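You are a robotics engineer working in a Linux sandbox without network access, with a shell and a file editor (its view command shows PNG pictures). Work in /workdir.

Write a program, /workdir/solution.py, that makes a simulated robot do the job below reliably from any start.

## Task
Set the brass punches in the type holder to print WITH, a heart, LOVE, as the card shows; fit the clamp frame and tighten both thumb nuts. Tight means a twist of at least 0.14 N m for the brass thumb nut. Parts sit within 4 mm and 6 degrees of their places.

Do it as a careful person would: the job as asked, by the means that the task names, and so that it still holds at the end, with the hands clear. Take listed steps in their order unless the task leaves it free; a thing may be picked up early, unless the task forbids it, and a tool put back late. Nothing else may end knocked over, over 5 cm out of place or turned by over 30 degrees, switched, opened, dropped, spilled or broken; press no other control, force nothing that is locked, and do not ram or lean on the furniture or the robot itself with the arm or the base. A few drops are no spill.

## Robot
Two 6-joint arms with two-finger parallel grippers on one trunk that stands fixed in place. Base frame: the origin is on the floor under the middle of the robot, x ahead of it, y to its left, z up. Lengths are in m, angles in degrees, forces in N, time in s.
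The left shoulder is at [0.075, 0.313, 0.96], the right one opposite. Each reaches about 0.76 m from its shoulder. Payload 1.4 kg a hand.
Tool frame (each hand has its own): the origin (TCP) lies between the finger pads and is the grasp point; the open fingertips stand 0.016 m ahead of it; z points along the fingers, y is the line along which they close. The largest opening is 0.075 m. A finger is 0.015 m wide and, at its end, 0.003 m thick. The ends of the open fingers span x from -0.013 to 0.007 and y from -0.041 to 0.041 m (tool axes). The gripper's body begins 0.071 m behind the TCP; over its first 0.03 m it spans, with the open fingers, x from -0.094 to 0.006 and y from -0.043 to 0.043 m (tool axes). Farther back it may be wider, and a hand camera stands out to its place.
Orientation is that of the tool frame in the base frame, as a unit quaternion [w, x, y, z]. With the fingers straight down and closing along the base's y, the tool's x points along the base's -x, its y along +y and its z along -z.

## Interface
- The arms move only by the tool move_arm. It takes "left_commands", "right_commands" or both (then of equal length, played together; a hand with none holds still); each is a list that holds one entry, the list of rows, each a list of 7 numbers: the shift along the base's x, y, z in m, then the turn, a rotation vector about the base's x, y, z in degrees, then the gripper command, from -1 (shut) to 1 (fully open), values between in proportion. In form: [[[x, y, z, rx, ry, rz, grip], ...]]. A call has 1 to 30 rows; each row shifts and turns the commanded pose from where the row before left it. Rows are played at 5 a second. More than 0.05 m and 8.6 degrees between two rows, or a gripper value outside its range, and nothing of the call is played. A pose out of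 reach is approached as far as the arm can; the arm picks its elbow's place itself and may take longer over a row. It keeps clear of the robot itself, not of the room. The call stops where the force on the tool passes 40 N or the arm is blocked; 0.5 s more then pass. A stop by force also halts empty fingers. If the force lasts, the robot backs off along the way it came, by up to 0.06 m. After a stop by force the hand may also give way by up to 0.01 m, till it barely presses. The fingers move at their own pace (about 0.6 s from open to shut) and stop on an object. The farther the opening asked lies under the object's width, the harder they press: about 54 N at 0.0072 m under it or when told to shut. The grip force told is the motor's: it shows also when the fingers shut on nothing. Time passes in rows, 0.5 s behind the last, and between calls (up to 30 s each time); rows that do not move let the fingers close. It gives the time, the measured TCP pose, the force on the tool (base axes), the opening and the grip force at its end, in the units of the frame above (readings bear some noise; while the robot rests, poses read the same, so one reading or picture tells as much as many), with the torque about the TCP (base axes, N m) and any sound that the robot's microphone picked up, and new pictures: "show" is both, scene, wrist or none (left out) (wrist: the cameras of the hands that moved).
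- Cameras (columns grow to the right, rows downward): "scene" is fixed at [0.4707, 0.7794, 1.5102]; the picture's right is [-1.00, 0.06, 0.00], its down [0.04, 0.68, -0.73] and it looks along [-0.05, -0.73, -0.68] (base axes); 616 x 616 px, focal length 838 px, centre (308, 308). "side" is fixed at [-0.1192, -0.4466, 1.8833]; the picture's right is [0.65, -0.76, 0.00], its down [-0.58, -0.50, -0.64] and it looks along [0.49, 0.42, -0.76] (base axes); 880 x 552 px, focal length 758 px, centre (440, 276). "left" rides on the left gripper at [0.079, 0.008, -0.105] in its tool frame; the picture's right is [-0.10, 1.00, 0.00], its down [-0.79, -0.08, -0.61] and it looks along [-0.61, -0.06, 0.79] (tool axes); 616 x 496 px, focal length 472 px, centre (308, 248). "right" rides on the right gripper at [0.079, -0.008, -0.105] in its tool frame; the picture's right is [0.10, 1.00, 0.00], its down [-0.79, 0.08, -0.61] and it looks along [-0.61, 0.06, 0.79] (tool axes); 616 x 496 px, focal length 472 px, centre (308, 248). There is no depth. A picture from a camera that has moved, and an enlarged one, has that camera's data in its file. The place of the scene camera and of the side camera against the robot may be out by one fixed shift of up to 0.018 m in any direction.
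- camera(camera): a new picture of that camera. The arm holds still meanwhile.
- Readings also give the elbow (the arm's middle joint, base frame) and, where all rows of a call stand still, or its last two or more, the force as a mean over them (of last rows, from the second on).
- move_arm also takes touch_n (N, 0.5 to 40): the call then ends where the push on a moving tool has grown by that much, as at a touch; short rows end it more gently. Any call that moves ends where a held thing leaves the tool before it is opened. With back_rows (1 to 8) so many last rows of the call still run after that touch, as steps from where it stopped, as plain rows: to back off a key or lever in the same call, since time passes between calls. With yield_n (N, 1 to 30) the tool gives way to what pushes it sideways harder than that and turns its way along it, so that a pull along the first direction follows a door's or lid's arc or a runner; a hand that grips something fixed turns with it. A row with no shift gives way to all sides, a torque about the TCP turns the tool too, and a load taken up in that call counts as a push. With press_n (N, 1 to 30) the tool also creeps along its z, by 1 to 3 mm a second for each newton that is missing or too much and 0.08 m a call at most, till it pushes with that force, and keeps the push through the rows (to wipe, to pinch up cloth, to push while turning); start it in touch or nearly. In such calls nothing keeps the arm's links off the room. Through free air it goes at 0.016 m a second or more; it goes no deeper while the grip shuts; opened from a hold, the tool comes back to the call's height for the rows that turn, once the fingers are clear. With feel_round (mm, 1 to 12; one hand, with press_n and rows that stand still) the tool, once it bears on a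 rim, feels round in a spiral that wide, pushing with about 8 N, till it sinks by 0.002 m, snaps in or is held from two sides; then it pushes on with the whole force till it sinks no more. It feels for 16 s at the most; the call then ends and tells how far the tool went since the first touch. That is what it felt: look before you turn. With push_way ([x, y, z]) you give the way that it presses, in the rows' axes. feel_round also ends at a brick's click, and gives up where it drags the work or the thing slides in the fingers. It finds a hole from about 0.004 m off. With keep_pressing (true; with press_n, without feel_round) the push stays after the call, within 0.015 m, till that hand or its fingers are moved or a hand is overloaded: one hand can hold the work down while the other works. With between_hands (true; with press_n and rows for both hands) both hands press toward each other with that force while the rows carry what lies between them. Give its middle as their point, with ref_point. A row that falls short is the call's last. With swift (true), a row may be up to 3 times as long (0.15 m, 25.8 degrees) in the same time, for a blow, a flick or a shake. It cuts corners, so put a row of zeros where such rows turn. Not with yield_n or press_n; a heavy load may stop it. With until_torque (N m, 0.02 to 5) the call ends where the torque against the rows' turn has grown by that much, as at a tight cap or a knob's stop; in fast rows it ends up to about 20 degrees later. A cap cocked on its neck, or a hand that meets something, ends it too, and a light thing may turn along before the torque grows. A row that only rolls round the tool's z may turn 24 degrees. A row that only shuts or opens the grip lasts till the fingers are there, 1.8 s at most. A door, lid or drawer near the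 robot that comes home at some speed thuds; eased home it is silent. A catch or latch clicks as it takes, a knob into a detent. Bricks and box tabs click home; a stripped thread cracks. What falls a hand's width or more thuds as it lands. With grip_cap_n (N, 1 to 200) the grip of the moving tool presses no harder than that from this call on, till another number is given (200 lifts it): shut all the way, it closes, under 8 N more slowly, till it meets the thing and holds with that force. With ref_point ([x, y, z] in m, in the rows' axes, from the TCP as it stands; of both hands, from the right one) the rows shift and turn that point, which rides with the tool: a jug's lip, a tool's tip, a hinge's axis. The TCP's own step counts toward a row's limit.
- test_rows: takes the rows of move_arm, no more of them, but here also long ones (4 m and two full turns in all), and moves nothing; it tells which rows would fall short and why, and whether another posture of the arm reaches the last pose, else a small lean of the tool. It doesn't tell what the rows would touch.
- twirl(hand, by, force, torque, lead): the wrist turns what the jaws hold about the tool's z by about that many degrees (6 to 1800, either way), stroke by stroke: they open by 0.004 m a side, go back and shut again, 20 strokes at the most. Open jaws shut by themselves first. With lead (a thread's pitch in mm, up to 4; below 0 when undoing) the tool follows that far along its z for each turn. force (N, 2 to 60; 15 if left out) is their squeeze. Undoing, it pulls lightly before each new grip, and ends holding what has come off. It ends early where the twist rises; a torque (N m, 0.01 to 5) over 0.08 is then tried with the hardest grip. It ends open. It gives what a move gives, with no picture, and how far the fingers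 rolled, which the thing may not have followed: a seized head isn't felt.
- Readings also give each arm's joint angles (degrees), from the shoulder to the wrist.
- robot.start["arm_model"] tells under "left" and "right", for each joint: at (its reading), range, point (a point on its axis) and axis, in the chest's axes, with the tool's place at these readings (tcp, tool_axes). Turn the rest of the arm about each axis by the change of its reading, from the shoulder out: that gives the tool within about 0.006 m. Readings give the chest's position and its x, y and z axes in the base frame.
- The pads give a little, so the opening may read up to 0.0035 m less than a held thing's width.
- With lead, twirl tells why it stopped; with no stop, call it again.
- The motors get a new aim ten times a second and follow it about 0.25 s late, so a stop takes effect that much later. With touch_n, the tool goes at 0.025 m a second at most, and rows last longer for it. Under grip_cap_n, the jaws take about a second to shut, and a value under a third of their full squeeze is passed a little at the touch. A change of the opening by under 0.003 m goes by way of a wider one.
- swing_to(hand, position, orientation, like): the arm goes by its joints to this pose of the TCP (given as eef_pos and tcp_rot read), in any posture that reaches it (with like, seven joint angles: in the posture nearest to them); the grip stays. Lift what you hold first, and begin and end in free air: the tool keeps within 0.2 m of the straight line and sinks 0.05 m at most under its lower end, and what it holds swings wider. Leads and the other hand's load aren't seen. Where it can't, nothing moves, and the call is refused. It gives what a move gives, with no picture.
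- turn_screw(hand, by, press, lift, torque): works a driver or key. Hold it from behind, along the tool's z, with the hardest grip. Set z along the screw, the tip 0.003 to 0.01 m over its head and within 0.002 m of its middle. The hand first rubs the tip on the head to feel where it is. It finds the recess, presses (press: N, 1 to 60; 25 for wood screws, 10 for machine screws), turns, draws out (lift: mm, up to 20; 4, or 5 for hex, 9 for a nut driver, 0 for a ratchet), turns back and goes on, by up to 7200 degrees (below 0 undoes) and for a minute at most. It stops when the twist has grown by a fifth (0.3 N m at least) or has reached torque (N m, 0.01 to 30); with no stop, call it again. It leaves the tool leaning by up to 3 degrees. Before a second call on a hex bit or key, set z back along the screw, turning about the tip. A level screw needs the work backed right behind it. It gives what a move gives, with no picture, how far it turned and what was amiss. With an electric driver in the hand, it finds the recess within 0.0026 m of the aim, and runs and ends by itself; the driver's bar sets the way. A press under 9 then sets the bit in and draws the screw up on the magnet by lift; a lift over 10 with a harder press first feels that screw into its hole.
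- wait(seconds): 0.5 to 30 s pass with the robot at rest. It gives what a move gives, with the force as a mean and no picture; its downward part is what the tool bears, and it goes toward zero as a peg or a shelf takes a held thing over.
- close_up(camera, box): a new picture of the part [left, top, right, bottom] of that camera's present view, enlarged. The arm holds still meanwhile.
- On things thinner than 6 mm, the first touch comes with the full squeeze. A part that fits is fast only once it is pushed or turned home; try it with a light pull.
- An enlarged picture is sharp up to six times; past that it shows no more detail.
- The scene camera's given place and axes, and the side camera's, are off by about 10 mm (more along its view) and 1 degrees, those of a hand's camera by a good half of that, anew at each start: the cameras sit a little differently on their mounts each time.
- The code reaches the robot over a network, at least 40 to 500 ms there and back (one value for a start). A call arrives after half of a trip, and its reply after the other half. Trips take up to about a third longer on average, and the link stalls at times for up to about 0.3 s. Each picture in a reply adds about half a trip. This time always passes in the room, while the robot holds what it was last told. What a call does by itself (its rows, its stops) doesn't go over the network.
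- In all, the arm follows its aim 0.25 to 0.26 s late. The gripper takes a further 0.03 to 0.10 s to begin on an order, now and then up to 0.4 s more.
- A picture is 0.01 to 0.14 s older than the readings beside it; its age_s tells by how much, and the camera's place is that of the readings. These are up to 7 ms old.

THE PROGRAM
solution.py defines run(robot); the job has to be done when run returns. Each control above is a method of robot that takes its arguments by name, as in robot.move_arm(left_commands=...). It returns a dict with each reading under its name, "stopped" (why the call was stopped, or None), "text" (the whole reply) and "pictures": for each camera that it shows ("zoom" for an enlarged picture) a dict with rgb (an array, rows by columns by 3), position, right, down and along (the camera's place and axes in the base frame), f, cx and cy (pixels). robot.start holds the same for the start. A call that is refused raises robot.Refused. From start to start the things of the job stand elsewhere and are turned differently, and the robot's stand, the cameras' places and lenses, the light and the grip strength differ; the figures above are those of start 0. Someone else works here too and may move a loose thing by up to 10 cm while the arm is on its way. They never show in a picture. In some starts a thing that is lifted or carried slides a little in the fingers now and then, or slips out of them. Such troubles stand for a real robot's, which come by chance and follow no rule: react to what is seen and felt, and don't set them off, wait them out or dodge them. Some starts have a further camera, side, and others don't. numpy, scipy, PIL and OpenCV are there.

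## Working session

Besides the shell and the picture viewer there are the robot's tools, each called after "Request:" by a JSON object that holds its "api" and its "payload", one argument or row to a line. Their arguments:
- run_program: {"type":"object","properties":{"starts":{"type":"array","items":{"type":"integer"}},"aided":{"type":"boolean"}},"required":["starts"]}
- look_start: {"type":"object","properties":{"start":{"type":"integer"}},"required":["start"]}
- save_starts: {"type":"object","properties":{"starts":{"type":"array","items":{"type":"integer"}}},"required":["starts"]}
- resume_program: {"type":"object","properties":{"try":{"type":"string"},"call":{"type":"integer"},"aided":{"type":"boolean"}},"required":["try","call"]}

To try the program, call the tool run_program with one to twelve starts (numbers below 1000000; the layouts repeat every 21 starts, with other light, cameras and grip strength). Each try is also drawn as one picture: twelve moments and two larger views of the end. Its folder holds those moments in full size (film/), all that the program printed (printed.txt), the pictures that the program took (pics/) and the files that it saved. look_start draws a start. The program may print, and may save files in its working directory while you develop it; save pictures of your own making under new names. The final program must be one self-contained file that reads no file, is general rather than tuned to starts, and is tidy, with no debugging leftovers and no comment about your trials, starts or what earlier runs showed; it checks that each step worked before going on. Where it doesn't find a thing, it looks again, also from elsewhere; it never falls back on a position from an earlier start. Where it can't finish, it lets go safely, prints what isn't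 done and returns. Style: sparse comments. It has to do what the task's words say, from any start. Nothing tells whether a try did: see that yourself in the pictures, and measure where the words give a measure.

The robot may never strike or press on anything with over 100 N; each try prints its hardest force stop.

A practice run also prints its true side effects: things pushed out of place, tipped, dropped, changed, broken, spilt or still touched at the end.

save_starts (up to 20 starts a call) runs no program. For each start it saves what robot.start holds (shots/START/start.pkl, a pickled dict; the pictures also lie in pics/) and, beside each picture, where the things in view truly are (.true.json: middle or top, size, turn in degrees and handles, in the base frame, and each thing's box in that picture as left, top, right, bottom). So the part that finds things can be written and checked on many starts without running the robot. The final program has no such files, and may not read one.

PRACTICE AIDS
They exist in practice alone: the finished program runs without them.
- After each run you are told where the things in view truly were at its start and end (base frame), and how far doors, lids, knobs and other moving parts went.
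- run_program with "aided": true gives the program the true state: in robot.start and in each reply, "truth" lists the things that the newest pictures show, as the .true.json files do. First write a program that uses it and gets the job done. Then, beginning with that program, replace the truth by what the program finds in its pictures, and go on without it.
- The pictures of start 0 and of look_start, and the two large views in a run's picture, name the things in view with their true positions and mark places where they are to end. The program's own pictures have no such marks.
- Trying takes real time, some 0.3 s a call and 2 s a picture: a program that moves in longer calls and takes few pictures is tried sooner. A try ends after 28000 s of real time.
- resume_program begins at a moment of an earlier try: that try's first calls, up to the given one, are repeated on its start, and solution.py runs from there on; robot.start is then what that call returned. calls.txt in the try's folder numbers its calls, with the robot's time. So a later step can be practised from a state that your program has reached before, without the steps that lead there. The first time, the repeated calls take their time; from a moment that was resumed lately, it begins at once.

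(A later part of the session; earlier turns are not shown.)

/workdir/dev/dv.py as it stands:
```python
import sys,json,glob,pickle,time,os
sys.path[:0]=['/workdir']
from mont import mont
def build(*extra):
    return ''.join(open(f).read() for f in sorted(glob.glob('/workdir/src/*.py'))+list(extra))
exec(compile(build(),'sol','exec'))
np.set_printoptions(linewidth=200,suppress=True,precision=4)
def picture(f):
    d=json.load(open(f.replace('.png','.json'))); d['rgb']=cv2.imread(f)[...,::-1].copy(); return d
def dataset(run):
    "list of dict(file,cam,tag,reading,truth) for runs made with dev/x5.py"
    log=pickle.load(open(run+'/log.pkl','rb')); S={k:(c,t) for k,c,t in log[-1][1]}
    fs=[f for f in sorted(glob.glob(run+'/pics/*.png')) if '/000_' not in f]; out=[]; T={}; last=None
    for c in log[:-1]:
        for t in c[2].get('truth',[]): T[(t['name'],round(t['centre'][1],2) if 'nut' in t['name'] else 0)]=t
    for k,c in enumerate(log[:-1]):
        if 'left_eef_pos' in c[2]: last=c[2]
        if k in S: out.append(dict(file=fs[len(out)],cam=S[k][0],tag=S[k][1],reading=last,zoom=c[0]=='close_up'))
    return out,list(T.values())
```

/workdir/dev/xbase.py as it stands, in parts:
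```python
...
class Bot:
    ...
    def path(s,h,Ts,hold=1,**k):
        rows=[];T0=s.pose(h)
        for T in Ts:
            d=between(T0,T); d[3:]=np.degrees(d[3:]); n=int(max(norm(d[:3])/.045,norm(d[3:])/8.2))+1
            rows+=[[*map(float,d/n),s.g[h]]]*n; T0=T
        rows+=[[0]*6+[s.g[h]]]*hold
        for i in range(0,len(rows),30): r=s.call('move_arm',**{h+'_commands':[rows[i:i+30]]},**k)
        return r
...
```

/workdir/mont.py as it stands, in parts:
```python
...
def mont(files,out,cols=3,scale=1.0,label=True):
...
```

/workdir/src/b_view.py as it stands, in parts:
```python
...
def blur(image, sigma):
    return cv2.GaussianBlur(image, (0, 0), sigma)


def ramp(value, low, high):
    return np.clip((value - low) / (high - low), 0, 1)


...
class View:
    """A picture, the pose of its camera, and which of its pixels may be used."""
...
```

```bash
cd /workdir && cat dev/m_punch.py dev/m5.py dev/ba.py dev/ba2.py dev/glyph.py mont.py dev/t2.py; cat shots/0/pics/000_scene.true.json 2>/dev/null | head -c 2500; ls shots/0 shots/0/pics
```

```text
from vis0 import *
import sys; sys.path.insert(0,'.')
from mont import mont
from scipy.optimize import least_squares
def punch(w,fl,fh,bd,bh):
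    a=w/2
    segs=rect(a,fl/2,0)+posts(a,fl/2,0,fh)+rect(a,bd/2,bh)+posts(a,bd/2,fh,bh)
    for s in(-1,1):
        segs+=[(A([-a,s*fl/2,fh]),A([a,s*fl/2,fh])),(A([-a,s*bd/2,fh]),A([a,s*bd/2,fh]))]+[(A([k*a,s*bd/2,fh]),A([k*a,s*fl/2,fh])) for k in(-1,1)]
    return segs,[((-a,-fl/2,0),(a,fl/2,fh)),((-a,-bd/2,0),(a,bd/2,bh))]
D=[.026,.005,.018,.022]
CN=[max(2,int(np.linalg.norm(a-b)/.001)) for a,b in punch(.015,*D)[0]]
if __name__=='__main__':
  obs=[];ims=[]
  for run in ('runs/006_start1','runs/006_start8','runs/006_start13'):
    for f,n,t,c in shots(run):
        if 'punch' not in n or t['tilt']>3: continue
        v=load(f); segs,bx=punch(t['size'][0],*D); P,T,I=samples(segs,CN)
        t0=A(t['centre'])-[0,0,.012]
        R,tt=coarse(v,P,T,bx,rz(t['yaw']),t0,.02,[-4,0,4],4)
        R,tt,q=fitpose(v,P,T,bx,R,tt,[12,8,6,4,3])
        print(run[-2:],n,round(q,2),np.round((tt-t0)*1e3,1),np.round(rvec(R@rz(-t['yaw'])),1))
        obs.append([v,n,t,R,tt,q,f])
        ims.append(draw(v,P,bx,R,tt)[100:400,150:470])
  mont(ims,'v/a.png',6,1)
  pickle.dump([(o[6],o[1],o[2],o[3],o[4],o[5]) for o in obs],open('dev/punch_obs.pkl','wb'))
from m4 import *
def studsegs(sx,sz,ch,H,eye):
    segs=[]
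    for s in(-1,1):
        d=unit([*(eye[:2]-[s*sx,0]),0]); n=A([-d[1],d[0],0]); c=A([s*sx,0,0])
        segs+=[(c+k*.003*n+[0,0,H],c+k*.003*n+[0,0,sz-ch]) for k in(-1,1)]
        an=np.radians(np.linspace(-80,80,7)); pts=[c+.003*(np.cos(a)*d+np.sin(a)*n)+[0,0,H] for a in an]; segs+=list(zip(pts[:-1],pts[1:]))
        segs+=ring(s*sx,.003-ch*.8,sz,10)
    return segs
def holder2(x,eye):
    L=.113; W,H,pl,pw,pz,sx,sz,ch=x
    segs=rect(L,W,H)+rect(L,W,0)+posts(L,W,0,H)+rect(pl,pw,H)+rect(pl,pw,pz)+posts(pl,pw,pz,H)+studsegs(sx,sz,ch,H,eye)
    bx=[((-L,-W,0),(L,W,pz)),((-L,-W,0),(L,-pw,H)),((-L,pw,0),(L,W,H)),((-L,-W,0),(-pl,W,H)),((pl,-W,0),(L,W,H))]
    return segs,bx
ims=[]
for name,fn,x0,z0 in(('type holder',holder2,[.024,.0143,.0684,.0135,.0086,.097,.0293,.0014],.76),('clamp frame',lambda x,e:frame(x),[.022,.004,.0685,.0098,.097,.0036],.772)):
    CN=[max(1,int(np.linalg.norm(a-b)/.001)) for a,b in fn(x0,A([1,1,1.]))[0]]
    def build(k,x):
        segs,bx=fn(x,k); P,T,_=samples(segs,CN); return P,T,bx
    obs=[];info=[]
    for run in ('runs/007_start8','runs/007_start10','runs/006_start1','runs/006_start8','runs/006_start13'):
        for f,n,t,c in shots(run):
            if n!=name: continue
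            v=load(f); t0=A([*t['centre'][:2],z0]); eye=rz(-t['yaw'])@(v.pos-t0); P,T,bx=build(eye,x0)
            bl=max(1.5,.0007*v.f/.2); best=None
            for dz in(-.01,0,.01):
                R,tt=coarse(v,P[::2],T[::2],bx,rz(t['yaw']),t0+[0,0,dz],.018,[-2,0,2],bl)
                R,tt,q=fitpose(v,P,T,bx,R,tt,[int(bl*k)+2 for k in(3,2,1.5,1,.5,.3)])
                if best is None or q>best[2]: best=R,tt,q
            R,tt,q=best
            if q>.5 and abs(rvec(R@rz(-t['yaw']))).max()<5: obs.append([v,R.T@(v.pos-tt),R,tt]); info.append((f,t,t0,q))
    x,sd=jointfit(obs,build,x0,(10,8,6,4,3,2,2))
    print(name,len(obs),np.round(x*1e3,2),np.round(sd*1e3,2))
    for o in [o for o in obs if o[0].f>1500][:4]: ims.append(draw(o[0],build(o[1],x)[0],build(o[1],x)[2],o[2],o[3],S=2))
    pickle.dump([(i[0],i[1],o[2],o[3]) for o,i in zip(obs,info)],open('dev/%s_obs.pkl'%name.split()[1],'wb'))
mont(ims,'v/a.png',4,.4)
from vis0 import *
import sys; sys.path.insert(0,'.')
from m_punch import punch
exec(open('dev/m5.py').read().split('ims=[]')[0])
def screws(h,p,R):
    q=ik(h,p,R); s=1 if h=='right' else -1
    az=np.radians(s*q[0]); e=A([np.cos(az),np.sin(az),0]); n=A([-e[1],e[0],0]); Z=A([0,0,1.])
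    d=lambda a: e*np.sin(np.radians(a))+Z*np.cos(np.radians(a))
    p2=BASE[h]+.02*e; p3=p2+L1*d(q[1]); p4=p3+L2*d(q[1]+q[2]-BEND); pit=q[1]+q[2]+q[3]; p5=p4+L3*d(pit)
    pts=[BASE[h],p2,p3,p4,p5,p5]; ax=[Z,n,n,n,d(pit+90),R[:,2]]
    masses=[(1,(p2+p3)/2,1.2),(2,(p3+p4)/2,1.),(3,(p4+p5)/2,.4),(4,p5+.03*R[:,2],.4),(5,p5+.09*R[:,2],.6)]
    tau=[sum(np.cross(c-pts[j],[0,0,-9.81*m])@ax[j] for k,c,m in masses if k>=j) for j in range(6)]
    return A(pts),A(ax),A(tau)
def info(v,P,T,bx,R,t):
    i,q,n,w=measure(v,P,T,bx,R,t,3)
    W=P[i]@R.T+t; e=((q-v.project(W))*n).sum(1); d=(W-v.pos)@v.axes
    g=np.c_[n,-(n*d[:,:2]).sum(1)/d[:,2]]*(v.f/d[:,2:])@v.axes.T
    J=np.c_[g,np.cross(W-t,g)]; ww=w/(1+(e/.6)**2)**2
    return J.T@(J*ww[:,None])/(2.**2)
obs={}
def reading(run,f,cache={}):
    if run not in cache:
        log=pickle.load(open(run+'/log.pkl','rb')); fs=sorted(glob.glob(run+'/pics/*zoom.png')); L=[];last=None
        for c in log:
            if 'left_eef_pos' in c[2]: last=c[2]
            if c[0]=='close_up': L.append((c[1]['camera'],last))
        cache[run]=dict(zip(fs,L))
    return cache[run][f]
items=[]
for f,n,t,R,tt,q in pickle.load(open('dev/punch_obs.pkl','rb')):
    if q>.6:
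        segs,bx=punch(t['size'][0],.026,.006,.018,.022); items.append((f,n,t,R,tt,segs,bx,A(t['centre'])-[0,0,.012]))
for nm,z0 in(('holder',.76),('frame',.772)):
    for f,t,R,tt in pickle.load(open('dev/%s_obs.pkl'%nm,'rb')):
        v=load(f); eye=R.T@(v.pos-tt)
        segs,bx=holder2([.024,.0142,.0685,.0135,.0088,.1002,.029,.0014],eye) if nm=='holder' else frame([.022,.004,.0705,.0102,.1001,.0037])
        items.append((f,nm,t,R,tt,segs,bx,A([*t['centre'][:2],z0])))
for f,n,t,R,tt,segs,bx,t0 in items:
    run=f.split('/pics')[0]; h,r=reading(run,f); v=load(f)
    P,T,_=samples(segs,[max(1,int(np.linalg.norm(a-b)/.001)) for a,b in segs])
    R,tt,q=fitpose(v,P,T,bx,R,tt,[4,3,3])
    p,Rt=A(r[h+'_eef_pos']),q2R(r[h+'_tcp_rot'])
    obs.setdefault((run.split('_')[1],h),[]).append(dict(f=f,n=n,R=R,t=tt,H=info(v,P,T,bx,R,tt),p=p,Rt=Rt,cam=v.pos,R0=rz(t['yaw']),t0=t0,rel=Rt.T@(v.pos-p)))
pickle.dump(obs,open('dev/ba.pkl','wb'))
for k,o in obs.items(): print(k,len(o),np.round(np.mean([x['rel'] for x in o],0)*1e3,2),np.round(np.std([x['rel'] for x in o],0)*1e3,2))
from vis0 import *
exec('def screws'+open('dev/ba.py').read().split('def screws')[1].split('def info')[0])
obs=pickle.load(open('dev/ba.pkl','rb'))
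np.set_printoptions(linewidth=200,suppress=True)
for key,O in obs.items():
    h=key[1]
    if len(O)<7: continue
    names=sorted({o['n'] for o in O}); N=17+3*len(names)
    sig=np.r_[[np.radians(1.5)]*6,[.003]*5,[.005]*3,[.01]*3,[.0005,.0005,.008]*len(names)]
    rows=[]
    for o in O:
        pts,ax,tau=screws(h,o['p'],o['Rt']); t=o['t']
        S=np.c_[np.cross(ax,t-pts),ax].T
        J=np.zeros((6,N)); J[:,:6]=S; J[:,6:11]=S[:,1:]*tau[1:]; J[:3,11:14]=o['Rt']; J[:3,14:17]=np.cross(o['Rt'].T,t-o['cam']).T; J[3:,14:17]=o['Rt']
        k=17+3*names.index(o['n']); J[0,k]=J[1,k+1]=J[5,k+2]=-1
        e=np.r_[o['t0']-t,np.radians(rvec(o['R0']@o['R'].T))]
        C=np.linalg.inv(o['H']+np.eye(6))+S@S.T*np.radians(.1)**2
        rows.append((J,e,C))
    w=np.ones(len(rows))
    for _ in range(5):
        H=np.diag(1/sig**2)+sum(ww*J.T@np.linalg.solve(C,J) for ww,(J,e,C) in zip(w,rows)); x=np.linalg.solve(H,sum(ww*J.T@np.linalg.solve(C,e) for ww,(J,e,C) in zip(w,rows)))
        chi=A([(e-J@x)@np.linalg.solve(C,e-J@x) for J,e,C in rows]); w=1/(1+chi/20)
    print(key,'dq',np.round(np.degrees(x[:6]),1),'c',np.round(x[6:11]*1e3,1),'mount',np.round(x[11:14]*1e3,1),np.round(np.degrees(x[14:17]),2))
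    for o,(J,e,C),c in zip(O,rows,chi):
        r=e-J@x; print('   ',o['n'][-12:],np.round(r[:3]*1e3,1),np.round(np.degrees(r[3:]),1),'sd',np.round(np.degrees(np.sqrt(np.diag(C)[3:])),1),round(c))
from vis0 import *
import sys; sys.path.insert(0,'.')
from mont import mont
O=pickle.load(open('dev/punch_obs3.pkl','rb'))
S=40; g=(np.arange(26*S)-13*S+.5)/S*1e-3; X,Y=np.meshgrid(g,-g)
W=dict(w=21.5,i=9,t=14,h=16.5,heart=15.8,l=12,o=17.5,v=15,e=13,a=18,n=19.5)
acc={}
for f,n,R,t in O:
    v=load(f); k=n.split()[-2]
    uv=v.project(np.stack([X,Y,0*X+.024],-1)@R.T+t).astype(np.float32); L=cv2.remap(v.lab,uv[...,0],uv[...,1],cv2.INTER_LINEAR)
    ins=(abs(X)<W[k]/2e3-.0002)&(abs(Y)<.0078); b=L[...,2]+.3*L[...,0]; lo,hi=np.percentile(b[ins],[10,92])
    acc.setdefault(k,[]).append(np.clip((b-lo)/(hi-lo),0,1)*ins)
ims=[]
for k,a in acc.items():
    m=np.mean(a,0); bw=(m>.5).astype(np.uint8); nl,lb,st,_=cv2.connectedComponentsWithStats(bw); bw=(lb==1+st[1:,4].argmax()).astype(np.uint8)
    cs,_=cv2.findContours(bw,cv2.RETR_CCOMP,cv2.CHAIN_APPROX_NONE)
    im=cv2.cvtColor((m*255).astype(np.uint8),cv2.COLOR_GRAY2RGB)
    out=[]
    for c in cs:
        if len(c)<100: continue
        p=cv2.approxPolyDP(c,4 if k in('o','heart') else 8,True); cv2.polylines(im,[p],True,(255,0,0),3); p=p[:,0]
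        out.append([(int(round(((x+.5)/S-13)*10)),int(round((13-(y+.5)/S)*10))) for x,y in p])
    print(k,out); ims.append(im[180:-180])
mont(ims,'v/a.png',4,.4)
import sys
from PIL import Image, ImageDraw
def mont(files,out,cols=3,scale=1.0,label=True):
    ims=[Image.open(f).convert('RGB') if isinstance(f,str) else Image.fromarray(f) for f in files]
    w=int(max(i.width for i in ims)*scale); h=int(max(i.height for i in ims)*scale)
    rows=(len(ims)+cols-1)//cols
    W=Image.new('RGB',(w*min(cols,len(ims)),h*rows))
    for k,i in enumerate(ims):
        i=i.resize((int(i.width*scale),int(i.height*scale)),Image.LANCZOS) if scale!=1 else i
        if label and isinstance(files[k],str): ImageDraw.Draw(i).text((2,2),files[k].split('/')[-1],fill=(255,0,255))
        W.paste(i,((k%cols)*w,(k//cols)*h))
    W.save(out)
if __name__=='__main__':
    mont(sys.argv[4:],sys.argv[1],int(sys.argv[2]),float(sys.argv[3]))
from dv import *
def rd(r,h):
    w,x,y,z=r[h+'_tcp_rot']; return pose(r[h+'_eef_pos'],Rotation.from_quat([x,y,z,w]).as_matrix())
for run in ('runs/011_start0','runs/011_start15','runs/011_start19'):
  D,T=dataset(run)
  for h in SHOULDER:
    E=[];F=[];s=1 if h=='right' else -1
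    for d in D:
        if d['cam']==h and not d['zoom']:
            r=d['reading']; C=View(picture(d['file'])).camera; q=np.delete(r[h+'_joint angles'],2); q=A([s*q[0],q[1],q[2],q[3],s*(90-q[4]),s*q[5]])
            M=inv(rd(r,h))@C; E.append(np.r_[place(M)*1e3,rotvec(M)]); M=inv(chain(h,q)[2])@C; F.append(np.r_[place(M)*1e3,rotvec(M)])
    print(run[-7:],h,len(E),'eef',np.mean(E,0).round(2),np.std(E,0).round(2),' fk',np.mean(F,0).round(2),np.std(F,0).round(2))
print({k:v for k,v in r.items() if k.startswith('right')})
{"time_s": 0.0, "things": [{"name": "type holder", "centre": [0.653, -0.032, 0.775], "size": [0.226, 0.048, 0.03], "yaw": -92.0, "tilt": 0, "foot_top_z": [0.76, 0.789], "box": [94, 233, 155, 364]}, {"name": "letter w punch", "centre": [0.486, 0.035, 0.772], "size": [0.022, 0.026, 0.024], "yaw": 25.0, "tilt": 0, "foot_top_z": [0.76, 0.784], "box": [247, 310, 271, 340]}, {"name": "letter i punch", "centre": [0.543, 0.3, 0.764], "size": [0.009, 0.026, 0.024], "yaw": 102.0, "tilt": 90, "foot_top_z": [0.76, 0.769], "box": [195, 501, 221, 530]}, {"name": "letter t punch", "centre": [0.46, 0.216, 0.772], "size": [0.014, 0.026, 0.024], "yaw": -91.0, "tilt": 0, "foot_top_z": [0.76, 0.784], "box": [276, 429, 300, 452]}, {"name": "letter h punch", "centre": [0.495, 0.157, 0.783], "size": [0.016, 0.026, 0.024], "yaw": 78.0, "tilt": 9, "foot_top_z": [0.768, 0.797], "box": [242, 382, 268, 406]}, {"name": "heart punch", "centre": [0.686, 0.246, 0.772], "size": [0.016, 0.026, 0.024], "yaw": -48.0, "tilt": 0, "foot_top_z": [0.76, 0.784], "box": [59, 461, 89, 494]}, {"name": "letter l punch", "centre": [0.533, 0.344, 0.772], "size": [0.012, 0.026, 0.024], "yaw": -162.0, "tilt": 0, "foot_top_z": [0.76, 0.784], "box": [210, 536, 230, 570]}, {"name": "letter o punch", "centre":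 [0.682, 0.143, 0.772], "size": [0.018, 0.026, 0.024], "yaw": -15.0, "tilt": 0, "foot_top_z": [0.76, 0.784], "box": [76, 387, 101, 416]}, {"name": "letter v punch", "centre": [0.614, 0.34, 0.772], "size": [0.015, 0.026, 0.024], "yaw": 82.0, "tilt": 0, "foot_top_z": [0.76, 0.784], "box": [122, 539, 152, 566]}, {"name": "letter e punch", "centre": [0.451, 0.236, 0.766], "size": [0.013, 0.026, 0.024], "yaw": -117.0, "tilt": 90, "foot_top_z": [0.76, 0.773], "box": [281, 444, 311, 474]}, {"name": "clamp frame", "centre": [0.56, -0.036, 0.774], "size": [0.226, 0.044, 0.004], "yaw": -94.0, "tilt": 0, "foot_top_z": [0.772, 0.776], "box": [173, 231, 223, 352]}, {"name": "brass thumb nut", "centre": [0.492, -0.052, 0.765], "size": [0.022, 0.021, 0.011], "yaw": 175.0, "tilt": 0, "foot_top_z": [0.76, 0.771], "box": [244, 272, 261, 289]}, {"name": "brass thumb nut", "centre": [0.489, -0.164, 0.765], "size": [0.022, 0.021, 0.011], "yaw": -24.0, "tilt": 0, "foot_top_z": [0.76, 0.771], "box": [244, 220, 260, 235]}, {"name": "frame rest", "centre": [0.56, -0.036, 0.766], "size": [0.18, 0.048, 0.012], "yaw": -94.0, "tilt": 0, "foot_top_z": [0.76, 0.772], "box": [175, 248, 224, 344]}, {"name": "setting card", "centre": [0.shots/0:
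pics
start.pkl

shots/0/pics:
000_left.json
000_left.png
000_left.true.json
000_right.json
000_right.png
000_right.true.json
000_scene.json
000_scene.png
000_scene.true.json
000_side.json
000_side.png
000_side.true.json
```

View /workdir/start0/pics/000_scene.png

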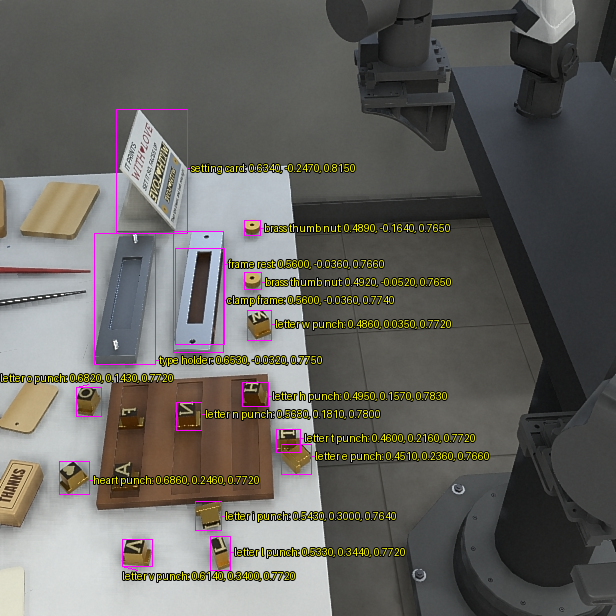

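```bash
cd /workdir && ls runs/008_start14/pics | grep png; cat dev/x4.py | head -30; python -c "
import sys;sys.path.insert(0,'dev')
from dv import *
fs=sorted(glob.glob('runs/008_start14/pics/*.png'))
mont([f for f in fs if '/000_' not in f][:6],'v/a.png',3,1)
"
```

```text
000_left.png
000_right.png
000_scene.png
000_side.png
005_left.png
006_zoom.png
008_left.png
009_zoom.png
012_left.png
013_zoom.png
015_left.png
016_zoom.png
027_left.png
028_zoom.png
029_scene.png
032_left.png
033_zoom.png
035_scene.png
043_left.png
044_zoom.png
045_scene.png
048_left.png
049_zoom.png
051_scene.png
def viewpose(h,P,dist,off=22,yaw0=0,lean0=0):
    G=grid(np.arange(-110,111,10.),np.arange(-20,41,5.)); az=heading(A(P)-SHOULDER[h])
    T=tool_at([0,0,0],az+G[:,0],G[:,1]); d=A([-np.sin(np.radians(off)),0,np.cos(np.radians(off))])*dist+[.079,0,-.105]
    T[:,:3,3]=P-T[:,:3,:3]@d
    c=abs(G[:,1]-lean0)+.5*abs(G[:,0]-yaw0)+1e3*((reach(h,T)<5)|(T[:,2,3]<.82))
    return T[c.argmin()]
def run(robot):
    b=Bot(robot)
    b.sweep('right',tool_at([.3,-.3,.93]))
    b.sweep('left',tool_at([.42,.42,.88]))
    for w in (75,50,25,0):
        b.grip('left',w); b.call('camera',camera='left'); b.call('close_up',camera='left',box=[108,120,508,442]); print('F',w,len(LOG),b.last['left_opening'])
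    b.grip('left',75)
    b.sweep('left',tool_at([.25,.5,1.]))
    z=unit(A([.35,1,-.0]))
    for nm,x in (('side',unit(np.cross(z,Z))),('front',-Z)):
        T=pose([.42,.3,.88],np.c_[x,np.cross(z,x),z]); print(nm,joints('right',T).round())
        b.sweep('right',shift(0,0,.05)@T); b.line('right',T)
        for w in (75,20):
            b.grip('right',w)
            for y0 in (0,):
                V=viewpose('left',place(T)-.04*z,.27,22,y0,-20); b.sweep('left',V); r=b.call('camera',camera='left'); b.call('close_up',camera='left',box=[158,0,458,241]); print(nm,w,len(LOG))
                b.call('camera',camera='scene')
        b.sweep('left',tool_at([.25,.5,1.]))
    b.save()
```

View /workdir/v/a.png

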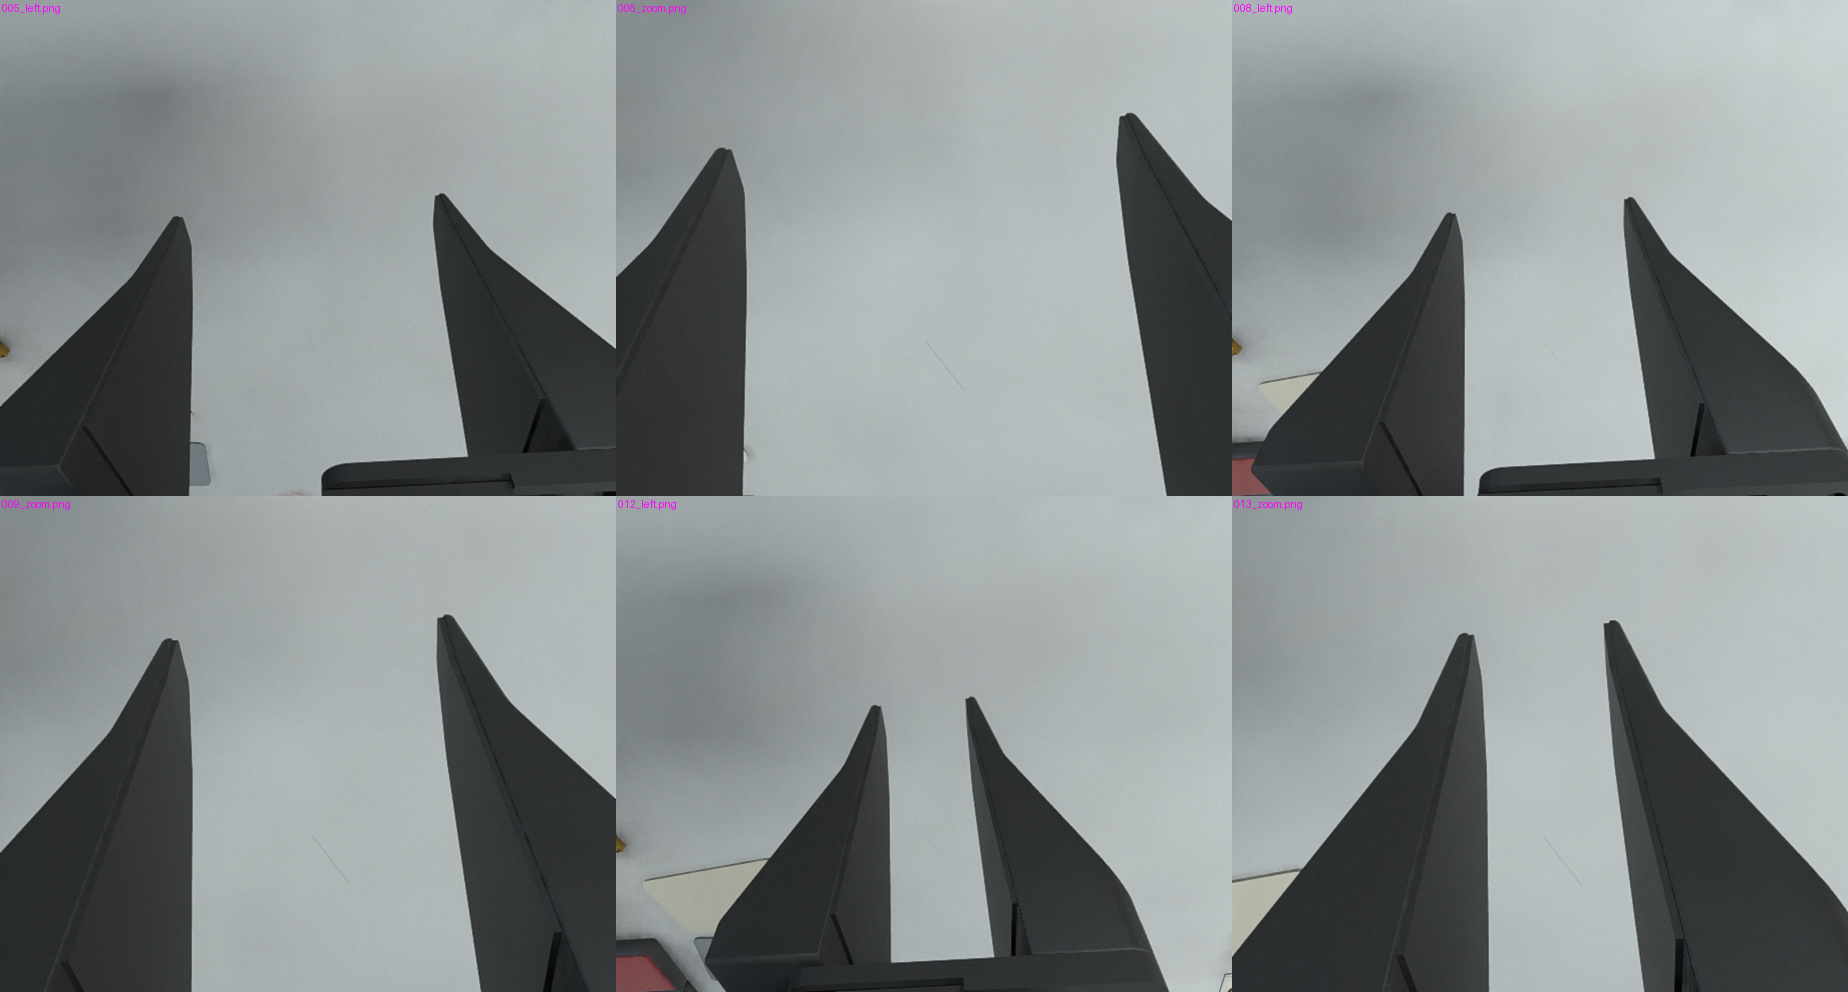

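```bash
cd /workdir && python -c "
import sys;sys.path.insert(0,'dev')
from dv import *
ims=[]
for s in (0,10,15,19):
    D,T=dataset('runs/011_start%d'%s)
    z=[d for d in D if d['zoom'] and 'punch' in d['tag'] and d['cam']!='scene']
    ims+=[d['file'] for d in z[::2][:7]]
mont(ims,'v/a.png',7,.42)
"
```

```text
(no output)
```

View /workdir/v/a.png

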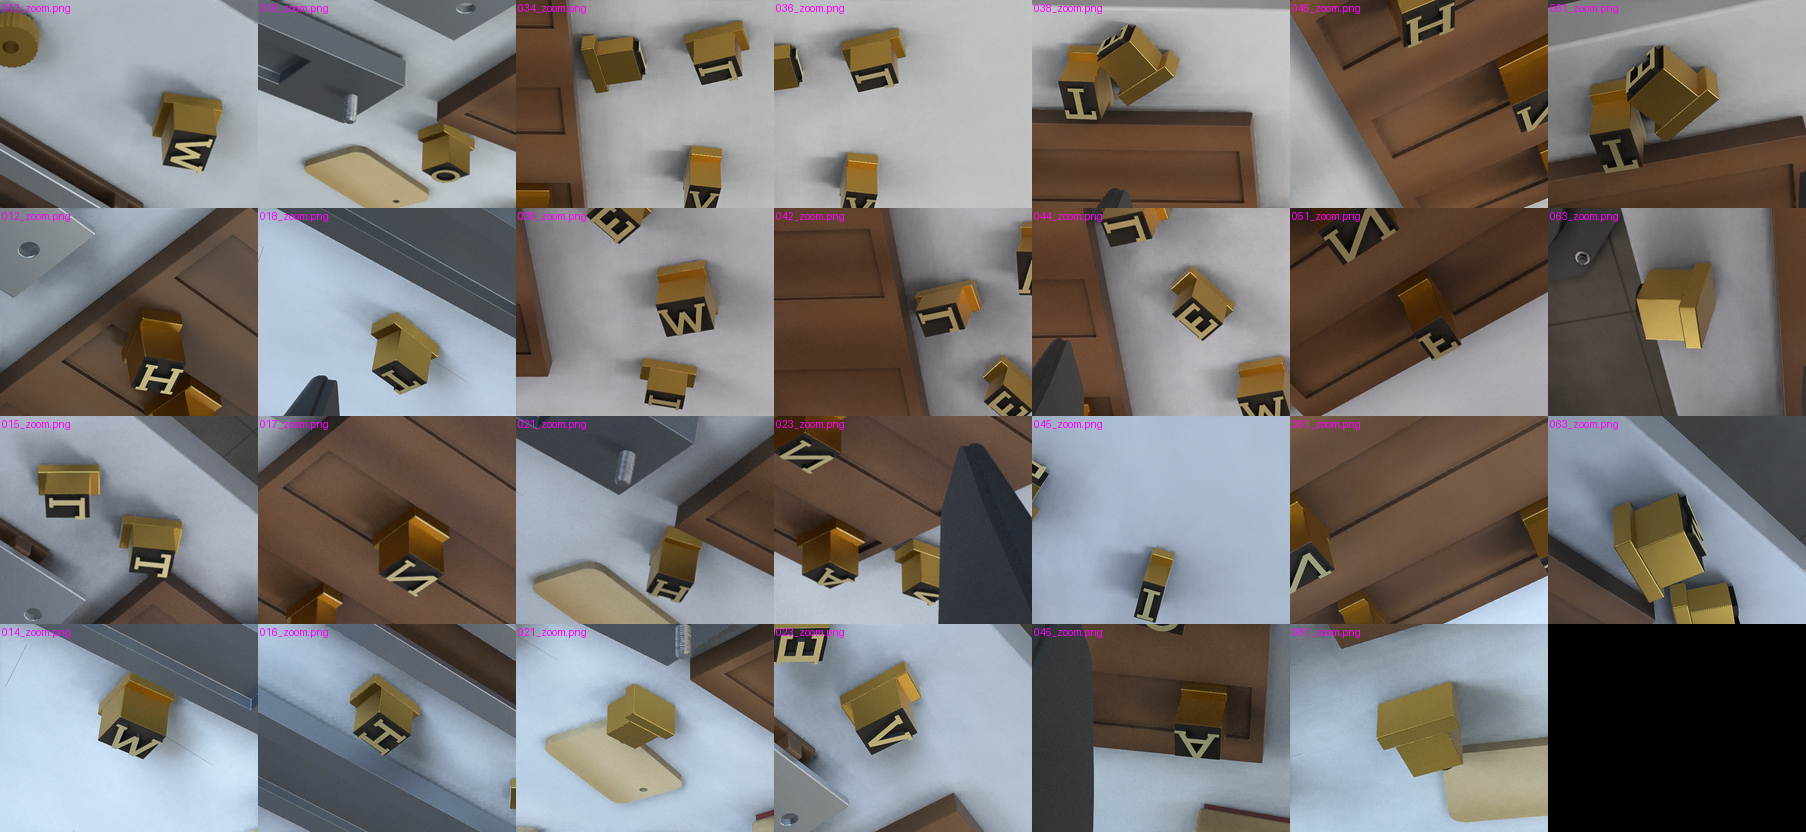

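```bash
cd /workdir
python - <<'E'
import sys;sys.path.insert(0,'dev')
from dv import *
ims=[]
for s in (0,10,15,19):
    D,T=dataset('runs/011_start%d'%s)
    for d in [d for d in D if d['tag'] in('scene','sweep') and not d['zoom']][:7:3]:
        v=View(picture(d['file']))
        sm=blur(v.rgb.astype(np.float32),.7); r,g,b=np.moveaxis(sm/v.white+.02,2,0)
        sat=1-b/r; hue=(g-b)/np.maximum(r-b,.02)
        br=np.maximum(ramp(sat,.36,.5)*ramp(hue,.52,.6),ramp(sat,.74,.82)*ramp(hue,.38,.46))
        ims+=[v.rgb[:496],(np.dstack([br,v.wood*.6+br*.4,v.plain*.4])*255).astype(np.uint8)[:496]]
mont(ims,'v/a.png',6,.5)
E
```

```text
(no output)
```

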